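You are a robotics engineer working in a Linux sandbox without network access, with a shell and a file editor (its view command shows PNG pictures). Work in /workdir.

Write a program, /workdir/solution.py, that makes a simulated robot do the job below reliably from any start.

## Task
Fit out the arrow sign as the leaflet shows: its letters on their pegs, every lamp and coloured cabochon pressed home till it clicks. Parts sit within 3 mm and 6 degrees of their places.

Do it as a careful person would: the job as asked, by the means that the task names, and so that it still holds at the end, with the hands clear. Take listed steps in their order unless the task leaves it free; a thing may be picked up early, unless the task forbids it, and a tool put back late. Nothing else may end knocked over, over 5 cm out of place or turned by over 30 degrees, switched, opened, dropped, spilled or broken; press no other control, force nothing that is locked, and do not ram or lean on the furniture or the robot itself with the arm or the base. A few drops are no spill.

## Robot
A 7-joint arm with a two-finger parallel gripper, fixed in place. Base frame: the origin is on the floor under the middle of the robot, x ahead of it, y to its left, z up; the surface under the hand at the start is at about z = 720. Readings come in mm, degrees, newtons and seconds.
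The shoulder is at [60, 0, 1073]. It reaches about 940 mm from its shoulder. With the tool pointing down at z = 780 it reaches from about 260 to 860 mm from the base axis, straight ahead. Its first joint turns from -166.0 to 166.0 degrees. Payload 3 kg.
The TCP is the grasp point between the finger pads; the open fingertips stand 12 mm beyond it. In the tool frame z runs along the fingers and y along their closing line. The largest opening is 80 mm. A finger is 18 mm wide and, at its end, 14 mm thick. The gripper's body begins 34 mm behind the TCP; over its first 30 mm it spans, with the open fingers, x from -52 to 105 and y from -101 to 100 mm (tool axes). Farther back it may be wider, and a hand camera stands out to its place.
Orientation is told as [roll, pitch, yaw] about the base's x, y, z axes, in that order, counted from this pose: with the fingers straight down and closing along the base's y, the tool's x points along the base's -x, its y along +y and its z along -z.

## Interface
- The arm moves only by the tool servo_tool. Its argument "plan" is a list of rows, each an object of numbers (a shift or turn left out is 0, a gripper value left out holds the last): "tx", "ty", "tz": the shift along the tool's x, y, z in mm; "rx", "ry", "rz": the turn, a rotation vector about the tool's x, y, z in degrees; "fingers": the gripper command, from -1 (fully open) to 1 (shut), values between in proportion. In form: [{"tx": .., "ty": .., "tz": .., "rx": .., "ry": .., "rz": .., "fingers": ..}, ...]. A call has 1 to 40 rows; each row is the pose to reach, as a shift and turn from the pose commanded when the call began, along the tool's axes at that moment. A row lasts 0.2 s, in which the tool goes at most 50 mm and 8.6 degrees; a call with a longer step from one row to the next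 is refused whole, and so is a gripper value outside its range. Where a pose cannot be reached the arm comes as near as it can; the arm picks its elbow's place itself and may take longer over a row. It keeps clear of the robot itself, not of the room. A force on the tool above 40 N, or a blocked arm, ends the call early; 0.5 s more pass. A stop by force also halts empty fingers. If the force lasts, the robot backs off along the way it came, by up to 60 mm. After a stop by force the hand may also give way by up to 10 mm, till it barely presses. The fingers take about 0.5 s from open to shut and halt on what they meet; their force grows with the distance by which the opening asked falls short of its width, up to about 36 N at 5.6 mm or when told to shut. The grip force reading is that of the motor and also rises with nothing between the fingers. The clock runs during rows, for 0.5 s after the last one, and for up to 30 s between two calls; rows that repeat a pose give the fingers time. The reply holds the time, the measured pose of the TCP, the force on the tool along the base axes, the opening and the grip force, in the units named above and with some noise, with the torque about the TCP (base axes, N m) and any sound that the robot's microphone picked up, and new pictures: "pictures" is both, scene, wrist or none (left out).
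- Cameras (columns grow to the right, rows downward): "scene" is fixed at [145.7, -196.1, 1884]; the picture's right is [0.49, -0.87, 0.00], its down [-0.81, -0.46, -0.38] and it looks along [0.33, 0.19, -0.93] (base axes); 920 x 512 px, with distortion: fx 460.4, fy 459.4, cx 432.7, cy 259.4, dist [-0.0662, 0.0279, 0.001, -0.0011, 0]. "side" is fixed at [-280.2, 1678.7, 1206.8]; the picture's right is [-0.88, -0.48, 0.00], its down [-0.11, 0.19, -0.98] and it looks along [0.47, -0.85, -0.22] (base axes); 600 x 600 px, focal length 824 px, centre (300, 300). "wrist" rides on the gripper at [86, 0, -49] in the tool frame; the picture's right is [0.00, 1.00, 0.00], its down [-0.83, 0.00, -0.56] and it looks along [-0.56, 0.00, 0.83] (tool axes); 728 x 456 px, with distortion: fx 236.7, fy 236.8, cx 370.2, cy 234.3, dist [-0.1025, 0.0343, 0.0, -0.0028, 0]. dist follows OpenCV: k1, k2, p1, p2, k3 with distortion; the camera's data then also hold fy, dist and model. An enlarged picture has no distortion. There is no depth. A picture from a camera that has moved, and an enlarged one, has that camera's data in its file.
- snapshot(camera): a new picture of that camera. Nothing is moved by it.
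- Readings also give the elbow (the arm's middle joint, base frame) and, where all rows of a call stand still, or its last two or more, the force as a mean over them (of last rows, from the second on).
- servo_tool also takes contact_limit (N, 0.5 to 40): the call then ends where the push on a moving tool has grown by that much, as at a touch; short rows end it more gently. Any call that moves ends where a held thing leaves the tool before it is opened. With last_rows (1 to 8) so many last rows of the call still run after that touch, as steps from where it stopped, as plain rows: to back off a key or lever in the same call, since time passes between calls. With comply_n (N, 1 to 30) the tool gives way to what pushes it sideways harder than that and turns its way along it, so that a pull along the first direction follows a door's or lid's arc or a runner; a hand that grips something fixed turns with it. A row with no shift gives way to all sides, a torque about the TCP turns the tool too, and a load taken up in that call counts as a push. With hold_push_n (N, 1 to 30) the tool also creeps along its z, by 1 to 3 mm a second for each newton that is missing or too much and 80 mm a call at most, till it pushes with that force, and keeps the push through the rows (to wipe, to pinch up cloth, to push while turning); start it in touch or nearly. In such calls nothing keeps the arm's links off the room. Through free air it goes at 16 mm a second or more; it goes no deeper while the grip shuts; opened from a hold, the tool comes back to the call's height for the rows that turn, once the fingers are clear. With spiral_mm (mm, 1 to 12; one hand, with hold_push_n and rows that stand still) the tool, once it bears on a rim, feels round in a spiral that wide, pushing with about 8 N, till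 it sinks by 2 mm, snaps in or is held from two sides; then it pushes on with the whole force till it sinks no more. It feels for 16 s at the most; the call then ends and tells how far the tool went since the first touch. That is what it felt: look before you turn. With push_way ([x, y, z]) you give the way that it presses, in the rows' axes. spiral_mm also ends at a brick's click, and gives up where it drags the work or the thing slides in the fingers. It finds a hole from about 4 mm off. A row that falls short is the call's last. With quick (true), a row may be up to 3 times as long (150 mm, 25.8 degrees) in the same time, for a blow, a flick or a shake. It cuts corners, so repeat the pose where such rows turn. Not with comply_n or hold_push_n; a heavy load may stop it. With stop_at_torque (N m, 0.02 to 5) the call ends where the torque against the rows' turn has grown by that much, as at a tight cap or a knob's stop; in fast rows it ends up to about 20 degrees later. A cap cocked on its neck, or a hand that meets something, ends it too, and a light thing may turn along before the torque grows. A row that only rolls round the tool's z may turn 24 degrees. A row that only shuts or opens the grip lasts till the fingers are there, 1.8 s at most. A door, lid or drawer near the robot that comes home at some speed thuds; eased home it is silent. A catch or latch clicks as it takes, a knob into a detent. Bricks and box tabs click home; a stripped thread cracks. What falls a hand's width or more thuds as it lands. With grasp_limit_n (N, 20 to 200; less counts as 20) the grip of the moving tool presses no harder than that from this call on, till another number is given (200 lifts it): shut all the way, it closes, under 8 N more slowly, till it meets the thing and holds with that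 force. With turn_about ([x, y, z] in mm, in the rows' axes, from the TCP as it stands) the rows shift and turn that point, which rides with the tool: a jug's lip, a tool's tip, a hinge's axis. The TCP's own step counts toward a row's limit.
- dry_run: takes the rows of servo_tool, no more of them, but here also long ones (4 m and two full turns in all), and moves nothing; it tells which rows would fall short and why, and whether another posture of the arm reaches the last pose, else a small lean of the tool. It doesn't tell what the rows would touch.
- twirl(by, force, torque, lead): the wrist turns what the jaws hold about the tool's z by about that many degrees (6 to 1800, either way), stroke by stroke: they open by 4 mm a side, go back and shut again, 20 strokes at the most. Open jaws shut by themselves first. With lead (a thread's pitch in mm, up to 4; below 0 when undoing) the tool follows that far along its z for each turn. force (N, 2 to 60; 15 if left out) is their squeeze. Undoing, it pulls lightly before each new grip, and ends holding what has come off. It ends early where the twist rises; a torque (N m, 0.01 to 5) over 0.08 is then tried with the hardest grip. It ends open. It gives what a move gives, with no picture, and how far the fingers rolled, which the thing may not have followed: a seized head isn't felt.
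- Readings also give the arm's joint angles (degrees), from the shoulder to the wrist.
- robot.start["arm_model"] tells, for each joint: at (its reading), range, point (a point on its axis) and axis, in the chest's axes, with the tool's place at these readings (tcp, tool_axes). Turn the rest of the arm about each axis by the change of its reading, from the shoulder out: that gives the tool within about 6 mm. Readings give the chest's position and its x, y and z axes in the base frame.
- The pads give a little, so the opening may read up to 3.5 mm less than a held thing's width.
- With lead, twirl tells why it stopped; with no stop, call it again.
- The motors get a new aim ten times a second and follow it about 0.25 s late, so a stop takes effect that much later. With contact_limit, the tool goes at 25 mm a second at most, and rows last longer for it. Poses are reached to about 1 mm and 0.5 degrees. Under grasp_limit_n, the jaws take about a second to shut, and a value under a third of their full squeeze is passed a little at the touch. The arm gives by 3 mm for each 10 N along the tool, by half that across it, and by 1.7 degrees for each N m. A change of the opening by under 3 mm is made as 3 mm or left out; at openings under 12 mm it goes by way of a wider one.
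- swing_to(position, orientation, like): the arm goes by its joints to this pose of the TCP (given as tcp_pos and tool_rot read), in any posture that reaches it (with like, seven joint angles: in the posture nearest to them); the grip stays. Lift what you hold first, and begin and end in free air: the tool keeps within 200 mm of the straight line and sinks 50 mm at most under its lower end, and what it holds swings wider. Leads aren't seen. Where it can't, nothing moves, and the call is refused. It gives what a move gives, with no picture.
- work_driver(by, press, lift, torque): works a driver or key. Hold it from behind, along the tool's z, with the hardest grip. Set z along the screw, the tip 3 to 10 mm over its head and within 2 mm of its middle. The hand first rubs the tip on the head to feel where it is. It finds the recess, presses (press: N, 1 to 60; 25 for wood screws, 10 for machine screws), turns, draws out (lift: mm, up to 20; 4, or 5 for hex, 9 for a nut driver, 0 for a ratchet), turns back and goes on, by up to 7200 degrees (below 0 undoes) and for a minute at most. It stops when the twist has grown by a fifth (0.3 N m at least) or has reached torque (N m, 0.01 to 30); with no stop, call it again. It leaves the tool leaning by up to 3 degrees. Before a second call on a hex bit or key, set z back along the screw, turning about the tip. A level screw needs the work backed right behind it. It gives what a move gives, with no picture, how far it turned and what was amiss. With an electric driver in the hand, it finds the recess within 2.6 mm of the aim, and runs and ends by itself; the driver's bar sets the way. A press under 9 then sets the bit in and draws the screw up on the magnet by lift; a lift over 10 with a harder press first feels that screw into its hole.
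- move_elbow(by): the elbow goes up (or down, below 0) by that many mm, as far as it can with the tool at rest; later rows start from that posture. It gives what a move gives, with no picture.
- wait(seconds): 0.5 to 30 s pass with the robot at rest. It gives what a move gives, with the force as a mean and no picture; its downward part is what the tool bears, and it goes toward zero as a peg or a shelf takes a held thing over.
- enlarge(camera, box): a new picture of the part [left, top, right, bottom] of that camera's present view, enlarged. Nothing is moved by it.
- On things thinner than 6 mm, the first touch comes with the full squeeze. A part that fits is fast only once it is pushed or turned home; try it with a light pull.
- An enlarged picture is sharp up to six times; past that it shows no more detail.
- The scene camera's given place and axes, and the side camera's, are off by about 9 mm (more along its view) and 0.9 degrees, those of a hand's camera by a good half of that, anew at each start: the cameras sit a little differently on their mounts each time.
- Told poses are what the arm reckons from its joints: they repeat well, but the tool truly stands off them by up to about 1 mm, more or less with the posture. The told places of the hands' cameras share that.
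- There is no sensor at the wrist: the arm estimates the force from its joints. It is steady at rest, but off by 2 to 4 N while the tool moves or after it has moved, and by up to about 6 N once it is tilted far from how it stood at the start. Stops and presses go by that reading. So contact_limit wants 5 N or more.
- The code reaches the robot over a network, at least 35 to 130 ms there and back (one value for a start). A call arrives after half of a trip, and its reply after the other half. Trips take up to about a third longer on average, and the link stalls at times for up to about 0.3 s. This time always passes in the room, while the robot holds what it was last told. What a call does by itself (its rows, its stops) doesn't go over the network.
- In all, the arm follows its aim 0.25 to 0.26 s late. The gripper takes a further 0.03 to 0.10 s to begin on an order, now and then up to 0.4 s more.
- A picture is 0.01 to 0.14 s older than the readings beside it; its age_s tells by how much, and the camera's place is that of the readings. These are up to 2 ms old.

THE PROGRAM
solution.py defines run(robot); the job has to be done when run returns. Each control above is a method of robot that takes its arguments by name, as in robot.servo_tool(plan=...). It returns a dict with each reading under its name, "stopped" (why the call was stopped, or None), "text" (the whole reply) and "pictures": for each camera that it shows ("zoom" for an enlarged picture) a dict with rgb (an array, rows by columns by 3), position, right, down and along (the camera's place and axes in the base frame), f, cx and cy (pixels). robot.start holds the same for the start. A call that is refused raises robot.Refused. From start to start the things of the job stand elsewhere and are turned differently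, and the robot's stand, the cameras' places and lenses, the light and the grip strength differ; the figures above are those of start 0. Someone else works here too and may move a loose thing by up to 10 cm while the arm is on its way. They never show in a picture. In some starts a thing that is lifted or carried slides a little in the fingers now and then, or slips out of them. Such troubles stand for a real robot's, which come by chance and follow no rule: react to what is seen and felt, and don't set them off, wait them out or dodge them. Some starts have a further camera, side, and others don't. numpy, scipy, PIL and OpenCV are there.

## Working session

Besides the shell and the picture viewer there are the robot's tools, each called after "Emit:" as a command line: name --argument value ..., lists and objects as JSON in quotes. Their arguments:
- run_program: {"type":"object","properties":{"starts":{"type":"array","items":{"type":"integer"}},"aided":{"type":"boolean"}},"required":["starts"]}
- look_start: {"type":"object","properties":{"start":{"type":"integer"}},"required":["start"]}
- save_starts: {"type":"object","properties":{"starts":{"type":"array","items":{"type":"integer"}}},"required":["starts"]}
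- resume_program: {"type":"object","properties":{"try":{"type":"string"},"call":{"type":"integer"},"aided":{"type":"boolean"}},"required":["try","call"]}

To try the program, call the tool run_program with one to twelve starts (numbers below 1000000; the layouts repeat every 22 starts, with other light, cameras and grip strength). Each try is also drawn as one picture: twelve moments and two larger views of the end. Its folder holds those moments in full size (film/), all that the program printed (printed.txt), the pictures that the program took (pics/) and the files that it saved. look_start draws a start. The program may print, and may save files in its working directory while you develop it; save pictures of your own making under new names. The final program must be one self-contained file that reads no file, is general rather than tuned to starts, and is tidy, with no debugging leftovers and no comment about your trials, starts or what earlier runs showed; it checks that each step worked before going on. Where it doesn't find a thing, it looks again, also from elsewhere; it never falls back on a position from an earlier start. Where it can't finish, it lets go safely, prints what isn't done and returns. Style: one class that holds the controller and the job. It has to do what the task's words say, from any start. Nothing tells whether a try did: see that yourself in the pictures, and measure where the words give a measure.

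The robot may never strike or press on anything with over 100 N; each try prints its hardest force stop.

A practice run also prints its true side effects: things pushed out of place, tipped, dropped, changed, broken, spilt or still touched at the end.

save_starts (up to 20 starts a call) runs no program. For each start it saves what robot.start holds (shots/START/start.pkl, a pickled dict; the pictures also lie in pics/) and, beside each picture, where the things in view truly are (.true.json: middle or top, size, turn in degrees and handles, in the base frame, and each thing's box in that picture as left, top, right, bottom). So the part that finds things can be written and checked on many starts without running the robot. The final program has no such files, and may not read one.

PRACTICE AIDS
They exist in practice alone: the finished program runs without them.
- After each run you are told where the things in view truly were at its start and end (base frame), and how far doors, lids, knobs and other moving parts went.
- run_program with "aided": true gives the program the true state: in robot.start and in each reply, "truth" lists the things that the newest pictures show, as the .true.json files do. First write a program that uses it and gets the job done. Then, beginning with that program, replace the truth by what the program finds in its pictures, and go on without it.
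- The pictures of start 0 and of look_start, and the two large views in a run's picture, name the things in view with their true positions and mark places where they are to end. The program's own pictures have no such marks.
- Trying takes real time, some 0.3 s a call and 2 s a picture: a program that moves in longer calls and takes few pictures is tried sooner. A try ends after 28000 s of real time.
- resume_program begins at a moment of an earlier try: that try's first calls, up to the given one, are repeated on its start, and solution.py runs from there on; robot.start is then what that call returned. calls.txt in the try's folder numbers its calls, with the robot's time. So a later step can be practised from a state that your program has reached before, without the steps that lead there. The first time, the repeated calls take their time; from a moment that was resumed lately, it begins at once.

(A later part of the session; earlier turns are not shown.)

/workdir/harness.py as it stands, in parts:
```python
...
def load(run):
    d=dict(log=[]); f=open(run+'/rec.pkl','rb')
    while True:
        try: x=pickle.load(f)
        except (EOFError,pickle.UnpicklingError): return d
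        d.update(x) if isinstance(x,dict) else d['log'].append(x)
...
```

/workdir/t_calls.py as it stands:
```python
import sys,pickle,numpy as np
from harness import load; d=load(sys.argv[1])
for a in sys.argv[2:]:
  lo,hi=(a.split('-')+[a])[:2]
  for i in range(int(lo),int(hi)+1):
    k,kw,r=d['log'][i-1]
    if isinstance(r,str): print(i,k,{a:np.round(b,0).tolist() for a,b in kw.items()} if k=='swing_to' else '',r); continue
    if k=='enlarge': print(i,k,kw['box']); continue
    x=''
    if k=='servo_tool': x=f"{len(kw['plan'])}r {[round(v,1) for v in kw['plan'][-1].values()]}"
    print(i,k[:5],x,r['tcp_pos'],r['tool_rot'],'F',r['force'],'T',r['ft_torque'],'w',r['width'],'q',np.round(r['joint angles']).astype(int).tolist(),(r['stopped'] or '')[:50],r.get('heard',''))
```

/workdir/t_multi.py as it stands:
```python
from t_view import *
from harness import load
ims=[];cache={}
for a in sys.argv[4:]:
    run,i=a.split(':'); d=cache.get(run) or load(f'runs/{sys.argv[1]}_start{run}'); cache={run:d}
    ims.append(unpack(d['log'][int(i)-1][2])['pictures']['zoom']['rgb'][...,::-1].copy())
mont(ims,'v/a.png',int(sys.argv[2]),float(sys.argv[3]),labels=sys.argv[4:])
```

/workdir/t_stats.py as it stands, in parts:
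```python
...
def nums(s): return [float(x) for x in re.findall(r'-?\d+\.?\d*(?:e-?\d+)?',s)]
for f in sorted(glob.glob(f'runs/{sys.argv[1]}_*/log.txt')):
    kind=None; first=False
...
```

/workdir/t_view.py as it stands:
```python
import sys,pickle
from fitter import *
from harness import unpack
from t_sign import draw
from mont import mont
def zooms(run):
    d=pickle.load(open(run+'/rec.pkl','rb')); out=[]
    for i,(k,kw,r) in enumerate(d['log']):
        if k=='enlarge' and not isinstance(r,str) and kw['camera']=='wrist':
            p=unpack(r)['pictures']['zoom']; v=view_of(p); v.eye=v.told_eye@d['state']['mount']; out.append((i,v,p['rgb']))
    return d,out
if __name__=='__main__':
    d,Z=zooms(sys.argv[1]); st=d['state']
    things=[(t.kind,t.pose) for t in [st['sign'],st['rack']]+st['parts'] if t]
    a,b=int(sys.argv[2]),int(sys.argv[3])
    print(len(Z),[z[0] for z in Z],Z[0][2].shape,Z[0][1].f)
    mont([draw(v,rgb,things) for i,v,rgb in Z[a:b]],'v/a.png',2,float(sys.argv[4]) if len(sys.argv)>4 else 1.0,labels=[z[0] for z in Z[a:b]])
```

Emit:
run_program --starts '[54,55,56,57,58,59,60,61,62,63,64,65]'

```text
start 54: the program ran to its end; ended at 1077 s after 715 calls; force stops 0; side effects: none; picture: runs/022_start54/film.png
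truly, at the start (base frame, mm): angled letter middle [21.0, 724.0, 726.0], turned 88.0 degrees; round letter middle [190.0, 440.0, 726.0], turned -15.0 degrees; crossed letter middle [72.0, 625.0, 726.0], turned -49.0 degrees; round letter middle [212.0, 800.0, 726.0], turned -96.0 degrees; plug-in lamp middle [318.0, 634.0, 730.0], turned -177.0 degrees; plug-in lamp middle [288.0, 329.0, 730.0], turned -135.0 degrees; plug-in lamp middle [212.0, 545.0, 730.0], turned -16.0 degrees; plug-in lamp middle [445.0, 634.0, 730.0], turned 163.0 degrees; plug-in lamp middle [272.0, 585.0, 730.0], turned -177.0 degrees; plug-in lamp middle [161.0, 755.0, 730.0], turned 34.0 degrees; plug-in lamp middle [407.0, 765.0, 730.0], turned 159.0 degrees; plug-in lamp middle [124.0, 497.0, 730.0], turned -129.0 degrees; cabochon middle [672.0, 382.0, 744.0], turned 155.0 degrees; cabochon middle [758.0, 278.0, 744.0], turned 157.0 degrees; cabochon middle [690.0, 166.0, 744.0], turned 136.0 degrees; cabochon middle [883.0, 228.0, 744.0], turned -58.0 degrees
truly, at the end (base frame, mm): angled letter middle [311.0, 545.0, 756.0], turned -45.0 degrees; round letter middle [358.0, 498.0, 756.0], turned -45.0 degrees; crossed letter middle [405.0, 451.0, 756.0], turned -45.0 degrees; round letter middle [451.0, 404.0, 756.0], turned -45.0 degrees; plug-in lamp middle [557.0, 299.0, 772.0], turned -36.0 degrees; plug-in lamp middle [332.0, 425.0, 772.0], turned -98.0 degrees; plug-in lamp middle [395.0, 362.0, 772.0], turned -32.0 degrees; plug-in lamp middle [494.0, 461.0, 772.0], turned -8.0 degrees; plug-in lamp middle [368.0, 587.0, 772.0], turned 129.0 degrees; plug-in lamp middle [504.0, 351.0, 772.0], turned 13.0 degrees; plug-in lamp middle [269.0, 488.0, 772.0], turned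 105.0 degrees; plug-in lamp middle [431.0, 524.0, 772.0], turned 6.0 degrees; cabochon middle [395.0, 362.0, 774.0], turned -57.0 degrees; cabochon middle [504.0, 351.0, 774.0], turned 35.0 degrees; cabochon middle [494.0, 461.0, 774.0], turned 170.0 degrees; cabochon middle [269.0, 488.0, 774.0], turned -177.0 degrees
filled 20 real 1591 cpu 116 mem 412

start 55: the program ran to its end; ended at 1078 s after 722 calls; force stops 0; side effects: none; picture: runs/022_start55/film.png
truly, at the start (base frame, mm): angled letter middle [852.0, 325.0, 726.0], turned 40.0 degrees; round letter middle [387.0, 156.0, 726.0], turned -25.0 degrees; crossed letter middle [595.0, 449.0, 726.0], turned -81.0 degrees; round letter middle [467.0, 408.0, 726.0], turned -67.0 degrees; plug-in lamp middle [388.0, 337.0, 730.0], turned 137.0 degrees; plug-in lamp middle [400.0, 265.0, 730.0], turned 100.0 degrees; plug-in lamp middle [456.0, 227.0, 730.0], turned -96.0 degrees; plug-in lamp middle [730.0, 401.0, 730.0], turned 79.0 degrees; plug-in lamp middle [444.0, 477.0, 730.0], turned -126.0 degrees; plug-in lamp middle [517.0, 223.0, 730.0], turned 129.0 degrees; plug-in lamp middle [720.0, 3.0, 730.0], turned -46.0 degrees; plug-in lamp middle [757.0, 228.0, 730.0], turned 42.0 degrees; cabochon middle [669.0, -528.0, 744.0], turned -7.0 degrees; cabochon middle [477.0, -470.0, 744.0], turned -113.0 degrees; cabochon middle [480.0, -251.0, 744.0], turned -124.0 degrees; cabochon middle [756.0, -295.0, 744.0], turned -41.0 degrees
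truly, at the end (base frame, mm): angled letter middle [555.0, 165.0, 756.0], turned -90.0 degrees; round letter middle [555.0, -33.0, 756.0], turned -90.0 degrees; crossed letter middle [555.0, 33.0, 756.0], turned -90.0 degrees; round letter middle [556.0, 99.0, 756.0], turned 90.0 degrees; plug-in lamp middle [625.0, 66.0, 772.0], turned -23.0 degrees; plug-in lamp middle [625.0, -23.0, 772.0], turned -7.0 degrees; plug-in lamp middle [485.0, -23.0, 772.0], turned -93.0 degrees; plug-in lamp middle [485.0, 155.0, 772.0], turned 65.0 degrees; plug-in lamp middle [625.0, 155.0, 772.0], turned -10.0 degrees; plug-in lamp middle [555.0, -182.0, 772.0], turned -69.0 degrees; plug-in lamp middle [485.0, 66.0, 772.0], turned -126.0 degrees; plug-in lamp middle [555.0, -108.0, 772.0], turned -51.0 degrees; cabochon middle [555.0, -182.0, 774.0], turned 175.0 degrees; cabochon middle [555.0, -108.0, 774.0], turned 163.0 degrees; cabochon middle [485.0, 155.0, 774.0], turned 86.0 degrees; cabochon middle [625.0, -23.0, 774.0], turned -16.0 degrees
filled 20 real 1681 cpu 109 mem 380

start 56: the program ran to its end; ended at 985 s after 661 calls; force stops 0; side effects: none; picture: runs/022_start56/film.png
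truly, at the start (base frame, mm): angled letter middle [720.0, 478.0, 726.0], turned 86.0 degrees; round letter middle [556.0, 553.0, 726.0], turned 63.0 degrees; crossed letter middle [821.0, 426.0, 726.0], turned 84.0 degrees; round letter middle [525.0, 460.0, 726.0], turned -90.0 degrees; plug-in lamp middle [739.0, 327.0, 730.0], turned 26.0 degrees; plug-in lamp middle [606.0, 455.0, 730.0], turned 106.0 degrees; plug-in lamp middle [699.0, 59.0, 730.0], turned 5.0 degrees; plug-in lamp middle [409.0, 479.0, 730.0], turned -157.0 degrees; plug-in lamp middle [730.0, 555.0, 730.0], turned 141.0 degrees; plug-in lamp middle [654.0, 527.0, 730.0], turned 150.0 degrees; plug-in lamp middle [786.0, 233.0, 730.0], turned -11.0 degrees; plug-in lamp middle [694.0, 217.0, 730.0], turned 152.0 degrees; cabochon middle [672.0, -185.0, 744.0], turned 123.0 degrees; cabochon middle [708.0, -108.0, 744.0], turned -175.0 degrees; cabochon middle [519.0, -312.0, 744.0], turned 87.0 degrees; cabochon middle [679.0, -430.0, 744.0], turned -30.0 degrees
truly, at the end (base frame, mm): angled letter middle [555.0, 215.0, 756.0], turned -91.0 degrees; round letter middle [556.0, 149.0, 756.0], turned -90.0 degrees; crossed letter middle [555.0, 83.0, 756.0], turned -90.0 degrees; round letter middle [556.0, 16.0, 756.0], turned -90.0 degrees; plug-in lamp middle [625.0, 116.0, 772.0], turned -22.0 degrees; plug-in lamp middle [555.0, -58.0, 772.0], turned -32.0 degrees; plug-in lamp middle [555.0, -132.0, 772.0], turned -104.0 degrees; plug-in lamp middle [625.0, 27.0, 772.0], turned -7.0 degrees; plug-in lamp middle [485.0, 205.0, 772.0], turned 85.0 degrees; plug-in lamp middle [625.0, 205.0, 772.0], turned 87.0 degrees; plug-in lamp middle [485.0, 116.0, 772.0], turned -128.0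 degrees; plug-in lamp middle [485.0, 27.0, 772.0], turned 46.0 degrees; cabochon middle [555.0, -132.0, 774.0], turned -41.0 degrees; cabochon middle [555.0, -58.0, 774.0], turned 87.0 degrees; cabochon middle [485.0, 205.0, 774.0], turned -76.0 degrees; cabochon middle [625.0, 27.0, 774.0], turned -75.0 degrees
filled 20 real 1605 cpu 97 mem 398

start 57: the program ran to its end; ended at 1047 s after 685 calls; force stops 1, the hardest at 40 N; side effects: none; picture: runs/022_start57/film.png
truly, at the start (base frame, mm): angled letter middle [439.0, 684.0, 726.0], turned 60.0 degrees; round letter middle [49.0, 571.0, 726.0], turned -136.0 degrees; crossed letter middle [598.0, 451.0, 726.0], turned 32.0 degrees; round letter middle [277.0, 717.0, 726.0], turned -57.0 degrees; plug-in lamp middle [107.0, 500.0, 730.0], turned -163.0 degrees; plug-in lamp middle [230.0, 627.0, 730.0], turned 100.0 degrees; plug-in lamp middle [185.0, 496.0, 730.0], turned 140.0 degrees; plug-in lamp middle [530.0, 530.0, 730.0], turned -122.0 degrees; plug-in lamp middle [391.0, 206.0, 730.0], turned 49.0 degrees; plug-in lamp middle [176.0, 366.0, 730.0], turned 122.0 degrees; plug-in lamp middle [343.0, 779.0, 730.0], turned -163.0 degrees; plug-in lamp middle [217.0, 564.0, 730.0], turned 4.0 degrees; cabochon middle [571.0, 61.0, 744.0], turned -92.0 degrees; cabochon middle [708.0, 327.0, 744.0], turned 1.0 degrees; cabochon middle [774.0, 180.0, 744.0], turned 14.0 degrees; cabochon middle [848.0, 130.0, 744.0], turned -90.0 degrees
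truly, at the end (base frame, mm): angled letter middle [382.0, 403.0, 756.0], turned -46.0 degrees; round letter middle [523.0, 263.0, 756.0], turned 135.0 degrees; crossed letter middle [476.0, 310.0, 756.0], turned -45.0 degrees; round letter middle [429.0, 356.0, 756.0], turned -45.0 degrees; plug-in lamp middle [564.0, 319.0, 772.0], turned -2.0 degrees; plug-in lamp middle [439.0, 445.0, 772.0], turned 4.0 degrees; plug-in lamp middle [402.0, 283.0, 772.0], turned -54.0 degrees; plug-in lamp middle [465.0, 221.0, 772.0], turned -37.0 degrees; plug-in lamp middle [627.0, 158.0, 772.0], turned -40.0 degrees; plug-in lamp middle [575.0, 210.0, 772.0], turned 14.0 degrees; plug-in lamp middle [339.0, 346.0, 772.0], turned 118.0 degrees; plug-in lamp middle [501.0, 382.0, 772.0], turned 37.0 degrees; cabochon middle [465.0, 221.0, 774.0], turned -136.0 degrees; cabochon middle [501.0, 382.0, 774.0], turned -51.0 degrees; cabochon middle [564.0, 319.0, 774.0], turned -5.0 degrees; cabochon middle [339.0, 346.0, 774.0], turned 93.0 degrees
filled 20 real 1658 cpu 101 mem 398

start 58: the program ran to its end; ended at 1199 s after 784 calls; force stops 0; side effects: none; picture: runs/022_start58/film.png
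truly, at the start (base frame, mm): angled letter middle [833.0, 280.0, 726.0], turned -172.0 degrees; round letter middle [329.0, 292.0, 726.0], turned 178.0 degrees; crossed letter middle [719.0, 432.0, 726.0], turned -77.0 degrees; round letter middle [454.0, 489.0, 726.0], turned 129.0 degrees; plug-in lamp middle [476.0, 358.0, 730.0], turned 61.0 degrees; plug-in lamp middle [568.0, 418.0, 730.0], turned 60.0 degrees; plug-in lamp middle [331.0, 167.0, 730.0], turned 174.0 degrees; plug-in lamp middle [641.0, 456.0, 730.0], turned -16.0 degrees; plug-in lamp middle [691.0, 115.0, 730.0], turned 176.0 degrees; plug-in lamp middle [338.0, 83.0, 730.0], turned -148.0 degrees; plug-in lamp middle [482.0, 225.0, 730.0], turned 109.0 degrees; plug-in lamp middle [346.0, 212.0, 730.0], turned 142.0 degrees; cabochon middle [634.0, -305.0, 744.0], turned -180.0 degrees; cabochon middle [714.0, -95.0, 744.0], turned 72.0 degrees; cabochon middle [536.0, -407.0, 744.0], turned 64.0 degrees; cabochon middle [628.0, -391.0, 744.0], turned -28.0 degrees
truly, at the end (base frame, mm): angled letter middle [505.0, 164.0, 756.0], turned -90.0 degrees; round letter middle [505.0, -33.0, 756.0], turned 90.0 degrees; crossed letter middle [505.0, 34.0, 756.0], turned -90.0 degrees; round letter middle [506.0, 99.0, 756.0], turned 90.0 degrees; plug-in lamp middle [435.0, 155.0, 772.0], turned 72.0 degrees; plug-in lamp middle [575.0, 155.0, 772.0], turned 65.0 degrees; plug-in lamp middle [435.0, -23.0, 772.0], turned -62.0 degrees; plug-in lamp middle [575.0, 66.0, 772.0], turned -3.0 degrees; plug-in lamp middle [575.0, -23.0, 772.0], turned -10.0 degrees; plug-in lamp middle [505.0, -182.0, 772.0], turned -63.0 degrees; plug-in lamp middle [505.0, -108.0, 772.0], turned -37.0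 degrees; plug-in lamp middle [435.0, 66.0, 772.0], turned -131.0 degrees; cabochon middle [505.0, -182.0, 774.0], turned 90.0 degrees; cabochon middle [505.0, -108.0, 774.0], turned -166.0 degrees; cabochon middle [739.0, -73.0, 742.0], turned 149.0 degrees; cabochon middle [575.0, -23.0, 774.0], turned 46.0 degrees
Traceback (most recent call last):
  File "solution.py", line 9, in run
    try: j.work()
         ~~~~~~^^
  File "/workdir/fitter.py", line 1291, in work
    raise Setback(f"a {seat.kind} could not be fitted")
fitter.Setback: a green could not be fitted

filled 19 real 1766 cpu 146 mem 380

start 59: the program ran to its end; ended at 988 s after 659 calls; force stops 0; side effects: none; picture: runs/022_start59/film.png
truly, at the start (base frame, mm): angled letter middle [380.0, 709.0, 726.0], turned -66.0 degrees; round letter middle [121.0, 471.0, 726.0], turned -179.0 degrees; crossed letter middle [497.0, 681.0, 726.0], turned 54.0 degrees; round letter middle [214.0, 553.0, 726.0], turned -36.0 degrees; plug-in lamp middle [272.0, 627.0, 730.0], turned 162.0 degrees; plug-in lamp middle [35.0, 589.0, 730.0], turned 144.0 degrees; plug-in lamp middle [224.0, 665.0, 730.0], turned 144.0 degrees; plug-in lamp middle [254.0, 345.0, 730.0], turned 133.0 degrees; plug-in lamp middle [138.0, 667.0, 730.0], turned 125.0 degrees; plug-in lamp middle [459.0, 772.0, 730.0], turned 100.0 degrees; plug-in lamp middle [327.0, 280.0, 730.0], turned -82.0 degrees; plug-in lamp middle [578.0, 489.0, 730.0], turned -3.0 degrees; cabochon middle [610.0, 35.0, 744.0], turned -122.0 degrees; cabochon middle [823.0, 162.0, 744.0], turned 152.0 degrees; cabochon middle [493.0, 64.0, 744.0], turned -36.0 degrees; cabochon middle [940.0, 102.0, 744.0], turned -129.0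 degrees
truly, at the end (base frame, mm): angled letter middle [382.0, 403.0, 756.0], turned -45.0 degrees; round letter middle [429.0, 357.0, 756.0], turned 135.0 degrees; crossed letter middle [476.0, 310.0, 756.0], turned -45.0 degrees; round letter middle [522.0, 263.0, 756.0], turned 135.0 degrees; plug-in lamp middle [575.0, 210.0, 772.0], turned 12.0 degrees; plug-in lamp middle [564.0, 319.0, 772.0], turned -4.0 degrees; plug-in lamp middle [501.0, 382.0, 772.0], turned 27.0 degrees; plug-in lamp middle [339.0, 346.0, 772.0], turned 146.0 degrees; plug-in lamp middle [439.0, 445.0, 772.0], turned 3.0 degrees; plug-in lamp middle [465.0, 221.0, 772.0], turned -43.0 degrees; plug-in lamp middle [627.0, 158.0, 772.0], turned -11.0 degrees; plug-in lamp middle [402.0, 283.0, 772.0], turned -56.0 degrees; cabochon middle [627.0, 158.0, 774.0], turned -169.0 degrees; cabochon middle [402.0, 283.0, 774.0], turned 102.0 degrees; cabochon middle [564.0, 319.0, 774.0], turned -39.0 degrees; cabochon middle [339.0, 346.0, 774.0], turned 81.0 degrees
filled 20 real 1477 cpu 95 mem 380

start 60: the program ran to its end; ended at 1059 s after 708 calls; force stops 0; side effects: none; picture: runs/022_start60/film.png
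truly, at the start (base frame, mm): angled letter middle [758.0, 402.0, 726.0], turned 149.0 degrees; round letter middle [468.0, 409.0, 726.0], turned -87.0 degrees; crossed letter middle [636.0, 300.0, 726.0], turned -5.0 degrees; round letter middle [413.0, 315.0, 726.0], turned 127.0 degrees; plug-in lamp middle [336.0, 130.0, 730.0], turned -171.0 degrees; plug-in lamp middle [335.0, 1.0, 730.0], turned -142.0 degrees; plug-in lamp middle [342.0, 176.0, 730.0], turned -134.0 degrees; plug-in lamp middle [779.0, 168.0, 730.0], turned 124.0 degrees; plug-in lamp middle [539.0, 314.0, 730.0], turned 126.0 degrees; plug-in lamp middle [872.0, 194.0, 730.0], turned -89.0 degrees; plug-in lamp middle [680.0, -79.0, 730.0], turned -68.0 degrees; plug-in lamp middle [716.0, 58.0, 730.0], turned 86.0 degrees; cabochon middle [765.0, -392.0, 744.0], turned 173.0 degrees; cabochon middle [686.0, -194.0, 744.0], turned -48.0 degrees; cabochon middle [632.0, -509.0, 744.0], turned -163.0 degrees; cabochon middle [359.0, -578.0, 744.0], turned -111.0 degrees
truly, at the end (base frame, mm): angled letter middle [504.0, 66.0, 756.0], turned -90.0 degrees; round letter middle [505.0, -1.0, 756.0], turned -90.0 degrees; crossed letter middle [506.0, -67.0, 756.0], turned -90.0 degrees; round letter middle [506.0, -133.0, 756.0], turned 90.0 degrees; plug-in lamp middle [435.0, 55.0, 772.0], turned 100.0 degrees; plug-in lamp middle [505.0, -282.0, 772.0], turned -69.0 degrees; plug-in lamp middle [575.0, -123.0, 772.0], turned -31.0 degrees; plug-in lamp middle [435.0, -123.0, 772.0], turned -66.0 degrees; plug-in lamp middle [575.0, 55.0, 772.0], turned 45.0 degrees; plug-in lamp middle [575.0, -34.0, 772.0], turned 15.0 degrees; plug-in lamp middle [435.0, -34.0, 772.0], turned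 -130.0 degrees; plug-in lamp middle [505.0, -208.0, 772.0], turned -33.0 degrees; cabochon middle [505.0, -282.0, 774.0], turned -63.0 degrees; cabochon middle [575.0, -34.0, 774.0], turned -131.0 degrees; cabochon middle [575.0, -123.0, 774.0], turned -106.0 degrees; cabochon middle [435.0, 55.0, 774.0], turned -13.0 degrees
filled 20 real 1581 cpu 107 mem 380

start 61: the program ran to its end; ended at 906 s after 568 calls; force stops 3, the hardest at 51 N; side effects: none; picture: runs/022_start61/film.png
truly, at the start (base frame, mm): angled letter middle [723.0, 117.0, 726.0], turned 101.0 degrees; round letter middle [306.0, -159.0, 726.0], turned -120.0 degrees; crossed letter middle [709.0, -19.0, 726.0], turned -122.0 degrees; round letter middle [485.0, 239.0, 726.0], turned 72.0 degrees; plug-in lamp middle [524.0, 140.0, 730.0], turned 119.0 degrees; plug-in lamp middle [612.0, 253.0, 730.0], turned 64.0 degrees; plug-in lamp middle [296.0, 48.0, 730.0], turned 171.0 degrees; plug-in lamp middle [615.0, -218.0, 730.0], turned 149.0 degrees; plug-in lamp middle [402.0, -27.0, 730.0], turned 46.0 degrees; plug-in lamp middle [624.0, -16.0, 730.0], turned -159.0 degrees; plug-in lamp middle [375.0, 129.0, 730.0], turned 83.0 degrees; plug-in lamp middle [682.0, -226.0, 730.0], turned -134.0 degrees; cabochon middle [458.0, -657.0, 744.0], turned 72.0 degrees; cabochon middle [644.0, -573.0, 744.0], turned -101.0 degrees; cabochon middle [491.0, -765.0, 744.0], turned -12.0 degrees; cabochon middle [498.0, -526.0, 744.0], turned -81.0 degrees
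truly, at the end (base frame, mm): angled letter middle [455.0, -85.0, 756.0], turned -90.0 degrees; round letter middle [455.0, -283.0, 756.0], turned 90.0 degrees; crossed letter middle [455.0, -217.0, 756.0], turned -90.0 degrees; round letter middle [455.0, -151.0, 756.0], turned 90.0 degrees; plug-in lamp middle [525.0, -95.0, 772.0], turned -41.0 degrees; plug-in lamp middle [525.0, -184.0, 772.0], turned -26.0 degrees; plug-in lamp middle [385.0, -184.0, 772.0], turned -123.0 degrees; plug-in lamp middle [525.0, -273.0, 772.0], turned -56.0 degrees; plug-in lamp middle [455.0, -358.0, 772.0], turned -30.0 degrees; plug-in lamp middle [385.0, -95.0, 772.0], turned 80.0 degrees; plug-in lamp middle [385.0, -273.0, 772.0], turned -140.0 degrees; cabochon middle [455.0, -432.0, 774.0], turned 60.0 degrees; cabochon middle [644.0, -573.0, 744.0], turned -101.0 degrees; cabochon middle [491.0, -765.0, 744.0], turned -12.0 degrees; cabochon middle [498.0, -526.0, 744.0], turned -81.0 degrees; cabochon middle [313.0, -505.0, 744.0], turned 137.0 degrees
Traceback (most recent call last):
  File "solution.py", line 9, in run
    try: j.work()
         ~~~~~~^^
  File "/workdir/fitter.py", line 1291, in work
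    raise Setback(f"a {seat.kind} could not be fitted")
fitter.Setback: a red could not be fitted

filled 14 real 1354 cpu 111 mem 381

start 62: the program ran to its end; ended at 1041 s after 691 calls; force stops 0; side effects: none; picture: runs/022_start62/film.png
truly, at the start (base frame, mm): angled letter middle [275.0, 819.0, 726.0], turned -145.0 degrees; round letter middle [31.0, 464.0, 726.0], turned -47.0 degrees; crossed letter middle [402.0, 641.0, 726.0], turned 159.0 degrees; round letter middle [171.0, 624.0, 726.0], turned -67.0 degrees; plug-in lamp middle [159.0, 323.0, 730.0], turned -73.0 degrees; plug-in lamp middle [541.0, 419.0, 730.0], turned 109.0 degrees; plug-in lamp middle [118.0, 538.0, 730.0], turned -179.0 degrees; plug-in lamp middle [372.0, 555.0, 730.0], turned -170.0 degrees; plug-in lamp middle [258.0, 699.0, 730.0], turned -141.0 degrees; plug-in lamp middle [483.0, 697.0, 730.0], turned 109.0 degrees; plug-in lamp middle [440.0, 557.0, 730.0], turned -179.0 degrees; plug-in lamp middle [508.0, 479.0, 730.0], turned -124.0 degrees; cabochon middle [640.0, 86.0, 744.0], turned -164.0 degrees; cabochon middle [701.0, 163.0, 744.0], turned 85.0 degrees; cabochon middle [825.0, -22.0, 744.0], turned 128.0 degrees; cabochon middle [825.0, 155.0, 744.0], turned 20.0 degrees
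truly, at the end (base frame, mm): angled letter middle [312.0, 403.0, 756.0], turned -45.0 degrees; round letter middle [452.0, 263.0, 756.0], turned -45.0 degrees; crossed letter middle [405.0, 310.0, 756.0], turned -45.0 degrees; round letter middle [357.0, 357.0, 756.0], turned -45.0 degrees; plug-in lamp middle [269.0, 346.0, 772.0], turned 147.0 degrees; plug-in lamp middle [494.0, 320.0, 772.0], turned 24.0 degrees; plug-in lamp middle [368.0, 445.0, 772.0], turned 69.0 degrees; plug-in lamp middle [504.0, 210.0, 772.0], turned 23.0 degrees; plug-in lamp middle [431.0, 382.0, 772.0], turned 44.0 degrees; plug-in lamp middle [557.0, 158.0, 772.0], turned 22.0 degrees; plug-in lamp middle [332.0, 283.0, 772.0], turned -96.0 degrees; plug-in lamp middle [395.0, 221.0, 772.0], turned -41.0 degrees; cabochon middle [368.0, 445.0, 774.0], turned -176.0 degrees; cabochon middle [504.0, 210.0, 774.0], turned 43.0 degrees; cabochon middle [494.0, 320.0, 774.0], turned -5.0 degrees; cabochon middle [269.0, 346.0, 774.0], turned -53.0 degrees
filled 20 real 1546 cpu 101 mem 411

start 63: the program ran to its end; ended at 1033 s after 649 calls; force stops 0; side effects: none; picture: runs/022_start63/film.png
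truly, at the start (base frame, mm): angled letter middle [112.0, 529.0, 726.0], turned 141.0 degrees; round letter middle [134.0, 639.0, 726.0], turned 161.0 degrees; crossed letter middle [274.0, 659.0, 726.0], turned 167.0 degrees; round letter middle [550.0, 627.0, 726.0], turned -31.0 degrees; plug-in lamp middle [371.0, 175.0, 730.0], turned -179.0 degrees; plug-in lamp middle [456.0, 704.0, 730.0], turned 43.0 degrees; plug-in lamp middle [253.0, 310.0, 730.0], turned -85.0 degrees; plug-in lamp middle [34.0, 492.0, 730.0], turned -119.0 degrees; plug-in lamp middle [591.0, 454.0, 730.0], turned -129.0 degrees; plug-in lamp middle [197.0, 506.0, 730.0], turned -80.0 degrees; plug-in lamp middle [553.0, 487.0, 730.0], turned -118.0 degrees; plug-in lamp middle [371.0, 734.0, 730.0], turned -159.0 degrees; cabochon middle [786.0, -139.0, 744.0], turned 29.0 degrees; cabochon middle [679.0, 403.0, 744.0], turned 6.0 degrees; cabochon middle [738.0, 237.0, 744.0], turned -8.0 degrees; cabochon middle [723.0, 80.0, 744.0], turned 66.0 degrees
truly, at the end (base frame, mm): angled letter middle [382.0, 403.0, 756.0], turned -45.0 degrees; round letter middle [429.0, 357.0, 756.0], turned -45.0 degrees; crossed letter middle [476.0, 310.0, 756.0], turned -45.0 degrees; round letter middle [522.0, 263.0, 756.0], turned 135.0 degrees; plug-in lamp middle [575.0, 210.0, 772.0], turned -24.0 degrees; plug-in lamp middle [628.0, 158.0, 772.0], turned 8.0 degrees; plug-in lamp middle [402.0, 283.0, 772.0], turned 166.0 degrees; plug-in lamp middle [564.0, 319.0, 772.0], turned 12.0 degrees; plug-in lamp middle [339.0, 346.0, 772.0], turned 132.0 degrees; plug-in lamp middle [501.0, 382.0, 771.0], turned -7.0 degrees; plug-in lamp middle [465.0, 221.0, 772.0], turned -58.0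 degrees; plug-in lamp middle [439.0, 445.0, 772.0], turned 32.0 degrees; cabochon middle [439.0, 445.0, 774.0], turned -90.0 degrees; cabochon middle [679.0, 403.0, 744.0], turned 6.0 degrees; cabochon middle [738.0, 237.0, 744.0], turned -8.0 degrees; cabochon middle [723.0, 80.0, 744.0], turned 66.0 degrees
Traceback (most recent call last):
  File "solution.py", line 9, in run
    try: j.work()
         ~~~~~~^^
  File "/workdir/fitter.py", line 1291, in work
    raise Setback(f"a {seat.kind} could not be fitted")
fitter.Setback: a red could not be fitted

filled 14 real 1583 cpu 129 mem 387

start 64: the program ran to its end; ended at 966 s after 643 calls; force stops 0; side effects: none; picture: runs/022_start64/film.png
truly, at the start (base frame, mm): angled letter middle [643.0, 355.0, 726.0], turned -142.0 degrees; round letter middle [458.0, 359.0, 726.0], turned 71.0 degrees; crossed letter middle [835.0, 319.0, 726.0], turned 178.0 degrees; round letter middle [405.0, 22.0, 726.0], turned 176.0 degrees; plug-in lamp middle [703.0, 444.0, 730.0], turned 173.0 degrees; plug-in lamp middle [723.0, 291.0, 730.0], turned 54.0 degrees; plug-in lamp middle [562.0, 180.0, 730.0], turned 112.0 degrees; plug-in lamp middle [471.0, 441.0, 730.0], turned 34.0 degrees; plug-in lamp middle [709.0, 20.0, 730.0], turned 153.0 degrees; plug-in lamp middle [395.0, 194.0, 730.0], turned -151.0 degrees; plug-in lamp middle [757.0, 100.0, 730.0], turned 88.0 degrees; plug-in lamp middle [842.0, 200.0, 730.0], turned 127.0 degrees; cabochon middle [440.0, -525.0, 744.0], turned -7.0 degrees; cabochon middle [636.0, -293.0, 744.0], turned 87.0 degrees; cabochon middle [706.0, -255.0, 744.0], turned -146.0 degrees; cabochon middle [747.0, -113.0, 744.0], turned -158.0 degrees
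truly, at the end (base frame, mm): angled letter middle [556.0, 115.0, 756.0], turned -90.0 degrees; round letter middle [556.0, 49.0, 756.0], turned 90.0 degrees; crossed letter middle [554.0, -18.0, 756.0], turned -90.0 degrees; round letter middle [555.0, -83.0, 756.0], turned 89.0 degrees; plug-in lamp middle [485.0, 16.0, 772.0], turned -127.0 degrees; plug-in lamp middle [625.0, 105.0, 772.0], turned 51.0 degrees; plug-in lamp middle [625.0, 16.0, 772.0], turned -6.0 degrees; plug-in lamp middle [485.0, 105.0, 772.0], turned 59.0 degrees; plug-in lamp middle [625.0, -73.0, 772.0], turned -56.0 degrees; plug-in lamp middle [555.0, -158.0, 772.0], turned -17.0 degrees; plug-in lamp middle [485.0, -73.0, 772.0], turned -70.0 degrees; cabochon middle [485.0, -73.0, 774.0], turned 24.0 degrees; cabochon middle [555.0, -158.0, 774.0], turned -165.0 degrees; cabochon middle [485.0, 105.0, 774.0], turned -87.0 degrees; cabochon middle [625.0, -73.0, 774.0], turned -86.0 degrees; cabochon middle [485.0, 16.0, 774.0], turned 71.0 degrees
filled 20 real 1523 cpu 89 mem 382

start 65: the program ran to its end; ended at 1070 s after 712 calls; force stops 0; side effects: none; picture: runs/022_start65/film.png
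truly, at the start (base frame, mm): angled letter middle [495.0, 336.0, 726.0], turned -89.0 degrees; round letter middle [254.0, 385.0, 726.0], turned 89.0 degrees; crossed letter middle [622.0, 392.0, 726.0], turned 172.0 degrees; round letter middle [396.0, 401.0, 726.0], turned -152.0 degrees; plug-in lamp middle [336.0, 297.0, 730.0], turned 143.0 degrees; plug-in lamp middle [220.0, 60.0, 730.0], turned 149.0 degrees; plug-in lamp middle [522.0, -2.0, 730.0], turned 161.0 degrees; plug-in lamp middle [459.0, 130.0, 730.0], turned -45.0 degrees; plug-in lamp middle [715.0, 147.0, 730.0], turned 56.0 degrees; plug-in lamp middle [268.0, -141.0, 730.0], turned 157.0 degrees; plug-in lamp middle [590.0, 0.0, 730.0], turned 67.0 degrees; plug-in lamp middle [587.0, -89.0, 730.0], turned -167.0 degrees; cabochon middle [461.0, -625.0, 744.0], turned -129.0 degrees; cabochon middle [597.0, -329.0, 744.0], turned -131.0 degrees; cabochon middle [250.0, -342.0, 744.0], turned -47.0 degrees; cabochon middle [512.0, -376.0, 744.0], turned -56.0 degrees
truly, at the end (base frame, mm): angled letter middle [405.0, 65.0, 756.0], turned -90.0 degrees; round letter middle [406.0, -133.0, 756.0], turned 90.0 degrees; crossed letter middle [405.0, -67.0, 756.0], turned -90.0 degrees; round letter middle [406.0, -1.0, 756.0], turned 90.0 degrees; plug-in lamp middle [475.0, 55.0, 772.0], turned -5.0 degrees; plug-in lamp middle [335.0, -123.0, 772.0], turned -100.0 degrees; plug-in lamp middle [475.0, -123.0, 772.0], turned -35.0 degrees; plug-in lamp middle [405.0, -282.0, 772.0], turned -63.0 degrees; plug-in lamp middle [475.0, -34.0, 772.0], turned -22.0 degrees; plug-in lamp middle [405.0, -208.0, 772.0], turned -49.0 degrees; cabochon middle [475.0, 55.0, 774.0], turned -129.0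 degrees; cabochon middle [335.0, -34.0, 774.0], turned 177.0 degrees; cabochon middle [335.0, 55.0, 774.0], turned 27.0 degrees; cabochon middle [475.0, -123.0, 774.0], turned -86.0 degrees; cabochon middle [475.0, -34.0, 774.0], turned 22.0 degrees; cabochon middle [335.0, -123.0, 774.0], turned 78.0 degrees
filled 20 real 1615 cpu 114 mem 380
```

```bash
cd /workdir; grep -E "SETBACK|forgotten" runs/022_*/log.txt | sed 's#runs/022_start##; s#/log.txt##' | cut -c1-110; for s in 58 61 63; do echo == $s; awk '/SETBACK/{n++} {a[NR]=$0} END{for(i=NR-17;i<=NR;i++) print a[i]}' runs/022_start$s/log.txt | cut -c1-100 | grep -v "refused\|no .* within"; done
```

```text
54:140 SETBACK the lamp was not caught
54:148 forgotten lamp [116. 499. 730.]
55:567 SETBACK the yellow was not caught
55:575 forgotten yellow [ 648. -263.  721.]
56:330 SETBACK the fingers met something
56:338 forgotten lamp [697. 223. 730.]
57:44 forgotten L [614. 471. 721.]
58:59 SETBACK the L is not where it was
58:67 forgotten L [731. 409. 721.]
58:640 SETBACK the yellow left the fingers
58:713 SETBACK the green left the fingers
58:733 SETBACK no green is within reach
58:750 SETBACK no green is within reach
58:767 SETBACK no green is within reach
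58:784 SETBACK no green is within reach
60:187 SETBACK the lamp was not caught
60:195 forgotten lamp [346. 169. 731.]
60:644 SETBACK the green left the fingers
61:394 SETBACK the red left the fingers
61:458 SETBACK the red does not go in
61:483 SETBACK the red left the fingers
61:532 SETBACK no red is within reach
61:551 SETBACK no red is within reach
61:568 SETBACK no red is within reach
62:597 SETBACK the yellow is not where it was
62:606 forgotten yellow [625. 369. 721.]
63:248 forgotten lamp [200. 500. 731.]
63:312 SETBACK the fingers met something
63:421 SETBACK the lamp does not go in
63:577 SETBACK the red left the fingers
63:596 SETBACK no red is within reach
63:615 SETBACK no red is within reach
63:632 SETBACK no red is within reach
63:649 SETBACK no red is within reach
== 58
667   pushed True [-1.  0. 12.] 776.6
671 green [178.  70.] from [545. 124.] direct cost 0.1 doubt 0.0 [0, 0]
673   seen [ 0.2 -0.4 -0. ] [ 0.   0.  -0.5] room 18.5
679   gripped [-0.7 -0.2 -0.4] 43.5 42.5 [ 0.6  2.3 -0.1]
684   in hand 0.57 [-0.9  0.3 -0.3] [-0.1 -2.7 -0. ]
684   sign 0.92 34 [-0.1  0.2  0. ]
693   lowered [-0.2  0.2 12.1] False 42.5
694   spiral stopped in row 3: it sank and bears again, or is held from two sides; the commanded pos
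694   felt [0.5 0.1 0.5] False 42.5
697   pushed True [-7.  1. 20.] 776.6
702 green [  0. -70.] from [560.  32.] direct cost 0.2 doubt 0.0 [10, 10]
704   seen [-0.7 -0.1 -0.1] [ 0.   0.  -0.1] room 17.1
710   gripped [-0.7 -0.7 -0.6] 43.5 41.9 [ 0.1 -0.7  0.5]
713 SETBACK the green left the fingers
== 61
458 SETBACK the red does not go in
462   set down 18.3 40.6
471 red [ 0. 70.] from [361. 129.] direct cost 0.1 doubt 0.0 [0, 0]
475   seen [ 0.  -0.2 -0. ] [0.  0.  0.2] room 18.5
481   gripped [-0.3 -0.   0.6] 43.5 41.8 [-0.6 -1.5 -0.7]
483 SETBACK the red left the fingers
487 red [337.   0.] from [-269.  197.] direct cost 0.1 doubt 0.0 [0, 0]
489   seen [ 0.1  0.1 -0. ] [ 0.   0.  -0.2] room 18.5
495   gripped [-0.2  0.3  0. ] 43.5 41.8 [-0.9 -0.6  1. ]
500   in hand 0.62 [-1.4  0.   1.7] [-0.3 -0.9 -0. ]
500   sign 0.86 119 [ 0.1  0.  -0.1]
509   lowered [ 0.7 -0.5  9.9] False 41.8
510   spiral stopped in row 3: it sank and bears again, or is held from two sides; the commanded pos
510   felt [ 1.5  0.1 -1.1] False 41.5
513   pushed True [-6.  4. 18.] 775.9
== 63
535   seen [ 0.3 -0.  -0. ] [0.  0.  0.2] room 18.5
540   gripped [-0.1  0.2 -0.4] 43.5 42.2 [ 0.  -0.8 -0.1]
545   in hand 0.75 [-2.2  0.3  1.9] [ 0.  -0.8 -0. ]
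545   sign 0.69 148 [ 0.1 -0.3 -0.1]
550   in hand 0.72 [-0.1 -0.3 -0.3] [ 0.  -0.4  0. ]
550   sign 0.67 144 [-0.1 -0.2 -0. ]
558   lowered [ 0.6 -0.8 11.7] False 42.2
559   spiral stopped in row 3: it sank and bears again, or is held from two sides; the commanded pos
559   felt [ 0.5  1.9 -1.4] False 42.2
562   pushed True [-8. -3. 18.] 776.9
567 red [337.  -0.] from [591. -96.] direct cost 0.0 doubt 0.0 [0, 0]
569   seen [-0.3  0.9 -0. ] [-0.   0.  -1.8] room 18.5
575   gripped [-0.2 -0.4  0.1] 43.5 42.2 [ 0.2 -0.3  1.5]
577 SETBACK the red left the fingers
```

```bash
cd /workdir && f(){ python3 t_calls.py runs/022_start$1 $2 | sed 's/ T \[[^]]*\]//; s/ q \[[^]]*\]//' | cut -c1-200; echo; }; f 58 638-640; f 58 711-713; f 60 642-644; f 61 392-394; f 61 482-483; f 63 576-577; awk '$1>=384 && $1<=462' runs/022_start61/log.txt | cut -c1-100 | grep -v "sign\|refused"; grep -n "force" runs/022_start57/calls.txt runs/022_start61/calls.txt | head -5 | cut -c1-200; python3 t_multi.py 022 3 0.6 58:715 61:396 61:485 63:579 60:646 58:642
```

```text
638 servo 1r [0.0, 0.0, 0.0, 0.0, 0.0, 0.0, 1.0] [357.0, -163.0, 746.7] [0.0, 25.3, -32.2] F [0.4, 0.4, -0.3] w 41.9  
639 servo 2r [5.1, 0.0, -10.8, 0.0, 0.0, 0.0] [356.9, -162.7, 758.7] [0.0, 25.2, -32.2] F [1.0, 0.6, -0.6] w 41.9  
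640 servo 4r [33.2, 0.0, -70.6, 0.0, 0.0, 0.0] [356.3, -162.6, 836.8] [0.0, 24.9, -32.2] F [0.2, -0.3, -2.2] w 0.0 stopped in row 4: the held thing left the tool; th 

711 servo 2r [2.1, -0.0, -11.8, 0.0, 0.0, 0.0] [534.4, -406.1, 758.7] [-0.2, 10.2, -45.2] F [2.3, 1.0, -2.6] w 41.9  
712 servo 4r [13.8, -0.3, -76.8, 0.0, 0.0, 0.0] [533.7, -405.5, 836.5] [-0.2, 10.3, -45.2] F [2.2, 0.0, -2.4] w 41.9  
713 swing  [592.4, -160.0, 858.3] [0.3, 9.6, -17.7] F [4.0, 6.0, 2.4] w 0.0 the held thing left the tool; the commanded pose i thud

642 servo 2r [0.0, -0.0, -12.0, 0.0, 0.0, 0.0] [632.3, -508.6, 758.4] [0.0, 0.1, 105.0] F [-1.8, 2.4, -0.7] w 42.6  
643 servo 4r [0.1, -0.0, -78.0, 0.0, 0.0, 0.0] [632.4, -508.5, 836.7] [0.0, 0.0, 105.0] F [0.6, 3.4, -1.3] w 33.3  
644 swing  [632.4, -508.4, 836.7] [0.0, 0.0, 105.0] F [0.4, 3.1, -1.1] w 0.0 the held thing left the tool; the commanded pose i 

392 servo 1r [0.0, 0.0, 0.0, 0.0, 0.0, 0.0, 1.0] [323.0, -709.1, 746.9] [0.0, 0.0, 30.2] F [1.7, 0.6, -0.7] w 42.6  
393 servo 2r [-0.0, 0.0, -12.0, 0.0, 0.0, 0.0] [323.8, -708.3, 758.5] [0.0, 0.1, 30.2] F [1.2, 0.4, 0.4] w 42.6  
394 servo 4r [0.1, 0.0, -78.0, 0.0, 0.0, 0.0] [323.0, -708.5, 836.0] [-0.2, 0.1, 30.2] F [-0.5, -0.2, -0.3] w 0.0 stopped in row 4: the held thing left the tool; th 

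482 servo 2r [-0.0, -0.0, -12.0, 0.0, 0.0, 0.0] [583.8, -455.2, 758.4] [-0.1, 0.0, 90.0] F [-0.7, -1.8, -0.9] w 41.8  
483 servo 4r [-0.0, -0.1, -78.0, 0.0, 0.0, 0.0] [584.5, -455.4, 829.0] [-0.3, 0.2, 90.0] F [0.0, -0.7, 0.7] w 0.0 stopped in row 4: the held thing left the tool; th 

576 servo 2r [0.0, 0.0, -12.0, 0.0, 0.0, 0.0] [740.3, -87.5, 758.9] [0.1, 0.1, 32.1] F [0.4, 0.2, 0.0] w 42.2  
577 servo 4r [0.1, 0.1, -78.0, 0.0, 0.0, 0.0] [740.0, -87.4, 837.5] [0.0, -0.1, 32.1] F [-1.1, -1.0, 0.9] w 0.0 stopped in row 4: the held thing left the tool; th 

385 red [ 0. 70.] from [ 614. -131.] direct cost 0.1 doubt 0.0 [0, 0]
387   seen [ 0.3  0.2 -0. ] [ 0.   0.  -0.4] room 18.5
392   gripped [ 0.5 -0.5 -0.4] 43.5 42.6 [ 1.7  0.6 -0.7]
394 SETBACK the red left the fingers
400 red [178. -70.] from [ 612. -132.] direct cost 0.1 doubt 0.0 [5, 5]
402   seen [0.3 0.1 0. ] [-0.1  0.   1.6] room 17.8
406   gripped [-0.1 -0.1 -0.9] 43.5 41.2 [ 0.8 -1.8  0.5]
411   in hand 0.17 [0.5 0.1 1.2] [-0.1  0.8 -0. ]
419   lowered [-0.1 -0.9 14.4] True 40.6
420   spiral stopped in row 3: it sank and bears again, or is held from two sides; the commanded pos
420   felt [-0.2 -1.  14.4] True 40.6
420   pushed True [ 1. -1. 12.] 792.1
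424 red [337.   0.] from [561.   4.] direct cost 0.0 doubt 0.0 [0, 0]
426   seen [ 0.2  0.6 -0. ] [-0.   0.   0.2] room 18.5
432   gripped [ 0.3 -1.1 -0.1] 43.5 42.6 [ 1.5 -0.8  1.1]
437   in hand 0.11 [0.1 0.1 1.1] [-0.1 -0.1  0. ]
445   lowered [ 0.7 -1.1 21.5] False 40.6
448   in hand 0.12 [0.6 0.3 0.5] [-0.2  0.8 -0. ]
457   lowered [ 1.   0.9 28.9] False 40.6
458 SETBACK the red does not go in
462   set down 18.3 40.6Traceback (most recent call last):
  File "/workdir/t_multi.py", line 6, in <module>
    ims.append(unpack(d['log'][int(i)-1][2])['pictures']['zoom']['rgb'][...,::-1].copy())
               ~~~~~~~~~~~~~~~~~~~~~~~~~~~~~~~~~~~~~~~~~^^^^^^^^
KeyError: 'zoom'
```

View /workdir/runs/022_start63/film.png

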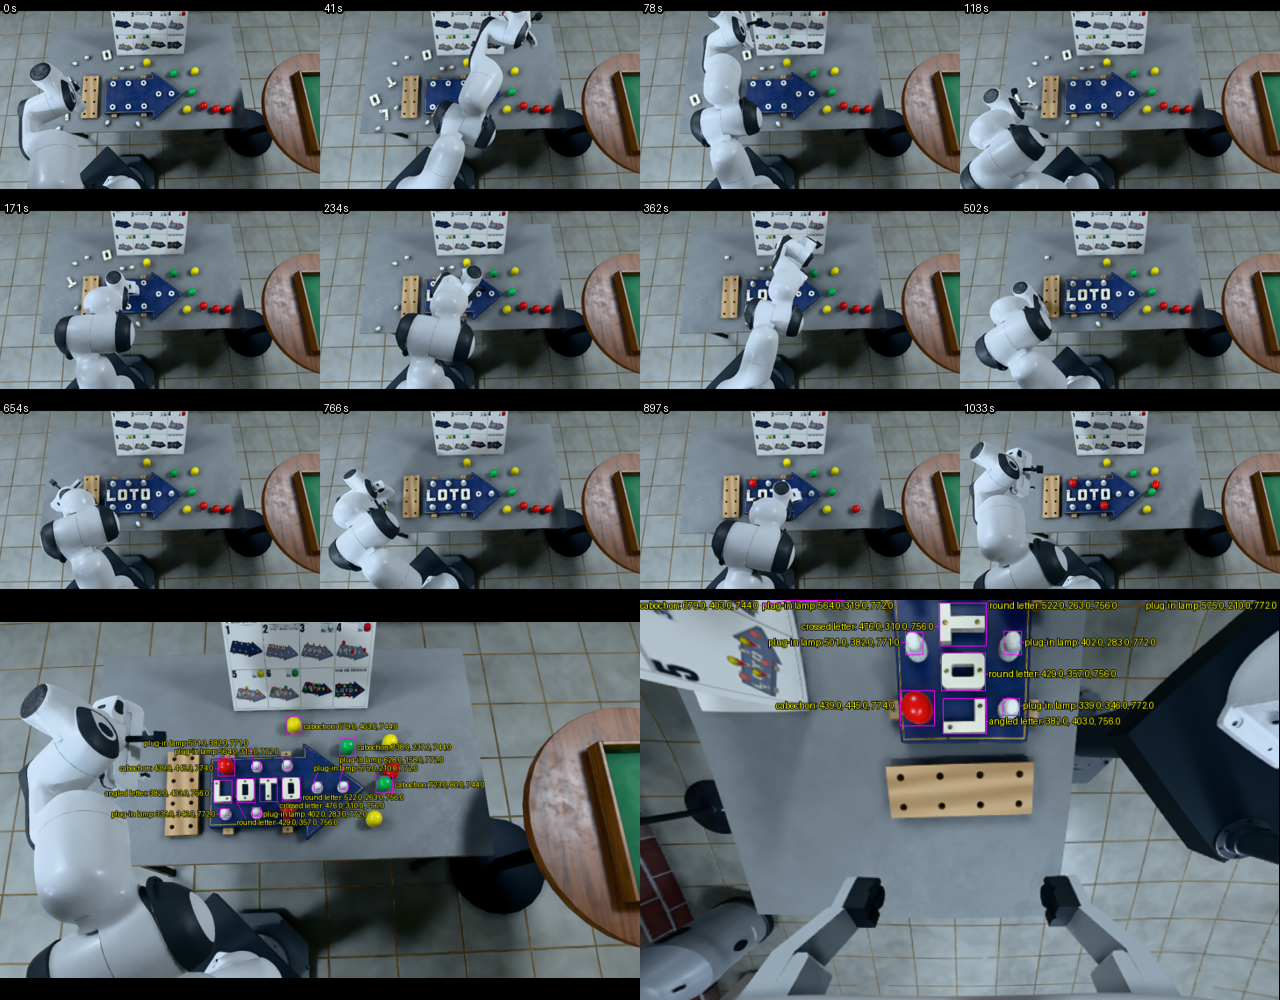

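```bash
cd /workdir && cat > t_slip.py <<'EOF'
import glob,re,sys,numpy as np
from harness import load
def nums(s): return [float(x) for x in re.findall(r'-?\d+\.?\d*(?:e-?\d+)?',s)]
for run in sorted(sum([glob.glob(f'runs/{a}_*') for a in sys.argv[1:]],[])):
    d=load(run); out=[]; gf=[]; first=False
    for l in open(run+'/log.txt'):
        w=l.split(); n=nums(l)
        if 'cost' in w: kind=w[1]
        if w[1]=='gripped':
            gf.append(d['log'][int(w[0])-1][2]['gripper_force']); first=True; wd=n[5]
        if 'hand' in w and first:
            first=False; out.append(f"{kind[0]}{n[4]:.0f}" if n[1]>0.45 else f"{kind[0]}?")
        if 'left' in w: out.append(kind[0]+'OUT')
    print(run[-2:],'F%.0f'%np.median(gf),' '.join(out))
EOF
python3 t_slip.py 020 022; python3 t_calls.py runs/022_start61 406-411 | sed 's/ T \[[^]]*\]//; s/ q \[[^]]*\]//' | cut -c1-150; python3 t_multi.py 022 3 0.6 61:411 61:437 61:448 61:500 63:545 58:684
```

```text
44 F44 L-0 T-0 O-1 O-0 r2 r0 r? y1 y1 y0 g1 g1
45 F34 L-1 O1 T1 O-0 r1 r2 r2 y-0 y0 y-0 g1 gOUT g1
46 F42 L0 O0 T0 O0 r1 r1 r0 y0 y-0 y0 g1 g0
47 F42 L-0 O-0 T-0 O0 r0 r-0 r0 y0 y0 y-0 g0 g1
48 F40 L-0 OOUT O1 O-1 T-0 r-1 r2 r1 y0 y1 y1 g-0 g0
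49 F36 L0 O0 T-1 O0 r1 r-0 r2 y1 y0 y0 g0 g-1
50 F41 L-1 O-1 T-0 O-1 r0 r-0 r1 y-0 y-0 y-0 g0 g-0
51 F38 L1 O-0 T-0 O0 r1 r1 r1 y0 y0 y0 g1 g1
52 F43 O-0 O0 L0 T0 r2 r0 r1 y0 y0 y0 g1 g1
53 F36 L-0 O0 T0 O-1 r1 r1 r1 y1 y1 y0 g1 g1
54 F32 L-0 O-0 T-0 O-0 r-0 r-1 r0 y-1 y-0 y0 g-1 g2
55 F41 L0 O-1 T-0 O0 r0 r1 r-1 y0 y-1 y0 g0 g-0
56 F42 L0 O-0 T1 O0 r-0 r1 r1 y-0 y-0 y-1 g0 g-1
57 F32 L-1 O0 T-1 O-0 r0 r1 r-1 y-1 y-0 y-2 g0 g-1
58 F36 O-1 T-1 O1 L-0 r0 r1 r1 y0 y1 yOUT y-0 g-0 gOUT
59 F37 L-0 O-0 T-0 O-1 r0 r2 r0 y0 y0 y0 g-1 g0
60 F35 L-0 O-1 T-1 O3 r0 r0 r-0 y0 y-0 y2 gOUT g-0 g-0
61 F36 L-0 O-0 T-1 O-0 rOUT r? r? rOUT r2
62 F36 L-0 O-1 T-0 O-0 r1 r1 r-0 y0 y1 y-0 g-0 g0
63 F43 L-0 O3 T-0 O5 r1 r2 rOUT
64 F42 L0 O-0 T-1 O-1 r0 r0 r0 y0 y-0 y-0 g0 g-0
65 F41 L0 O1 T0 O-1 r1 r1 r-1 y1 y-0 y0 g1 g0
406 servo 1r [0.0, 0.0, 0.0, 0.0, 0.0, 0.0, 1.0] [323.1, -706.4, 746.3] [-0.2, 5.1, -61.1] F [0.8, -1.8, 0.5] w 41.2  
407 servo 3r [1.1, -0.0, -12.0, 0.0, 0.0, 0.0] [323.1, -706.2, 757.9] [-0.2, 5.1, -61.1] F [-0.8, -1.9, -0.1] w 41.2  
408 servo 4r [6.9, -0.3, -77.7, 0.0, 0.0, 0.0] [322.6, -706.7, 836.7] [-0.2, 5.0, -61.1] F [-0.1, 0.4, 1.4] w 40.6  
409 swing  [385.0, -272.3, 866.6] [0.0, 5.2, -75.0] F [0.8, 0.0, 1.5] w 40.6  
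410 servo 4r [-3.7, 0.0, 40.7, 0.0, 0.0, 0.0] [385.6, -272.1, 825.7] [0.0, 5.1, -75.0] F [-1.3, -1.7, -0.6] w 40.6  
411 enlarge [56, 61, 687, 456]
```

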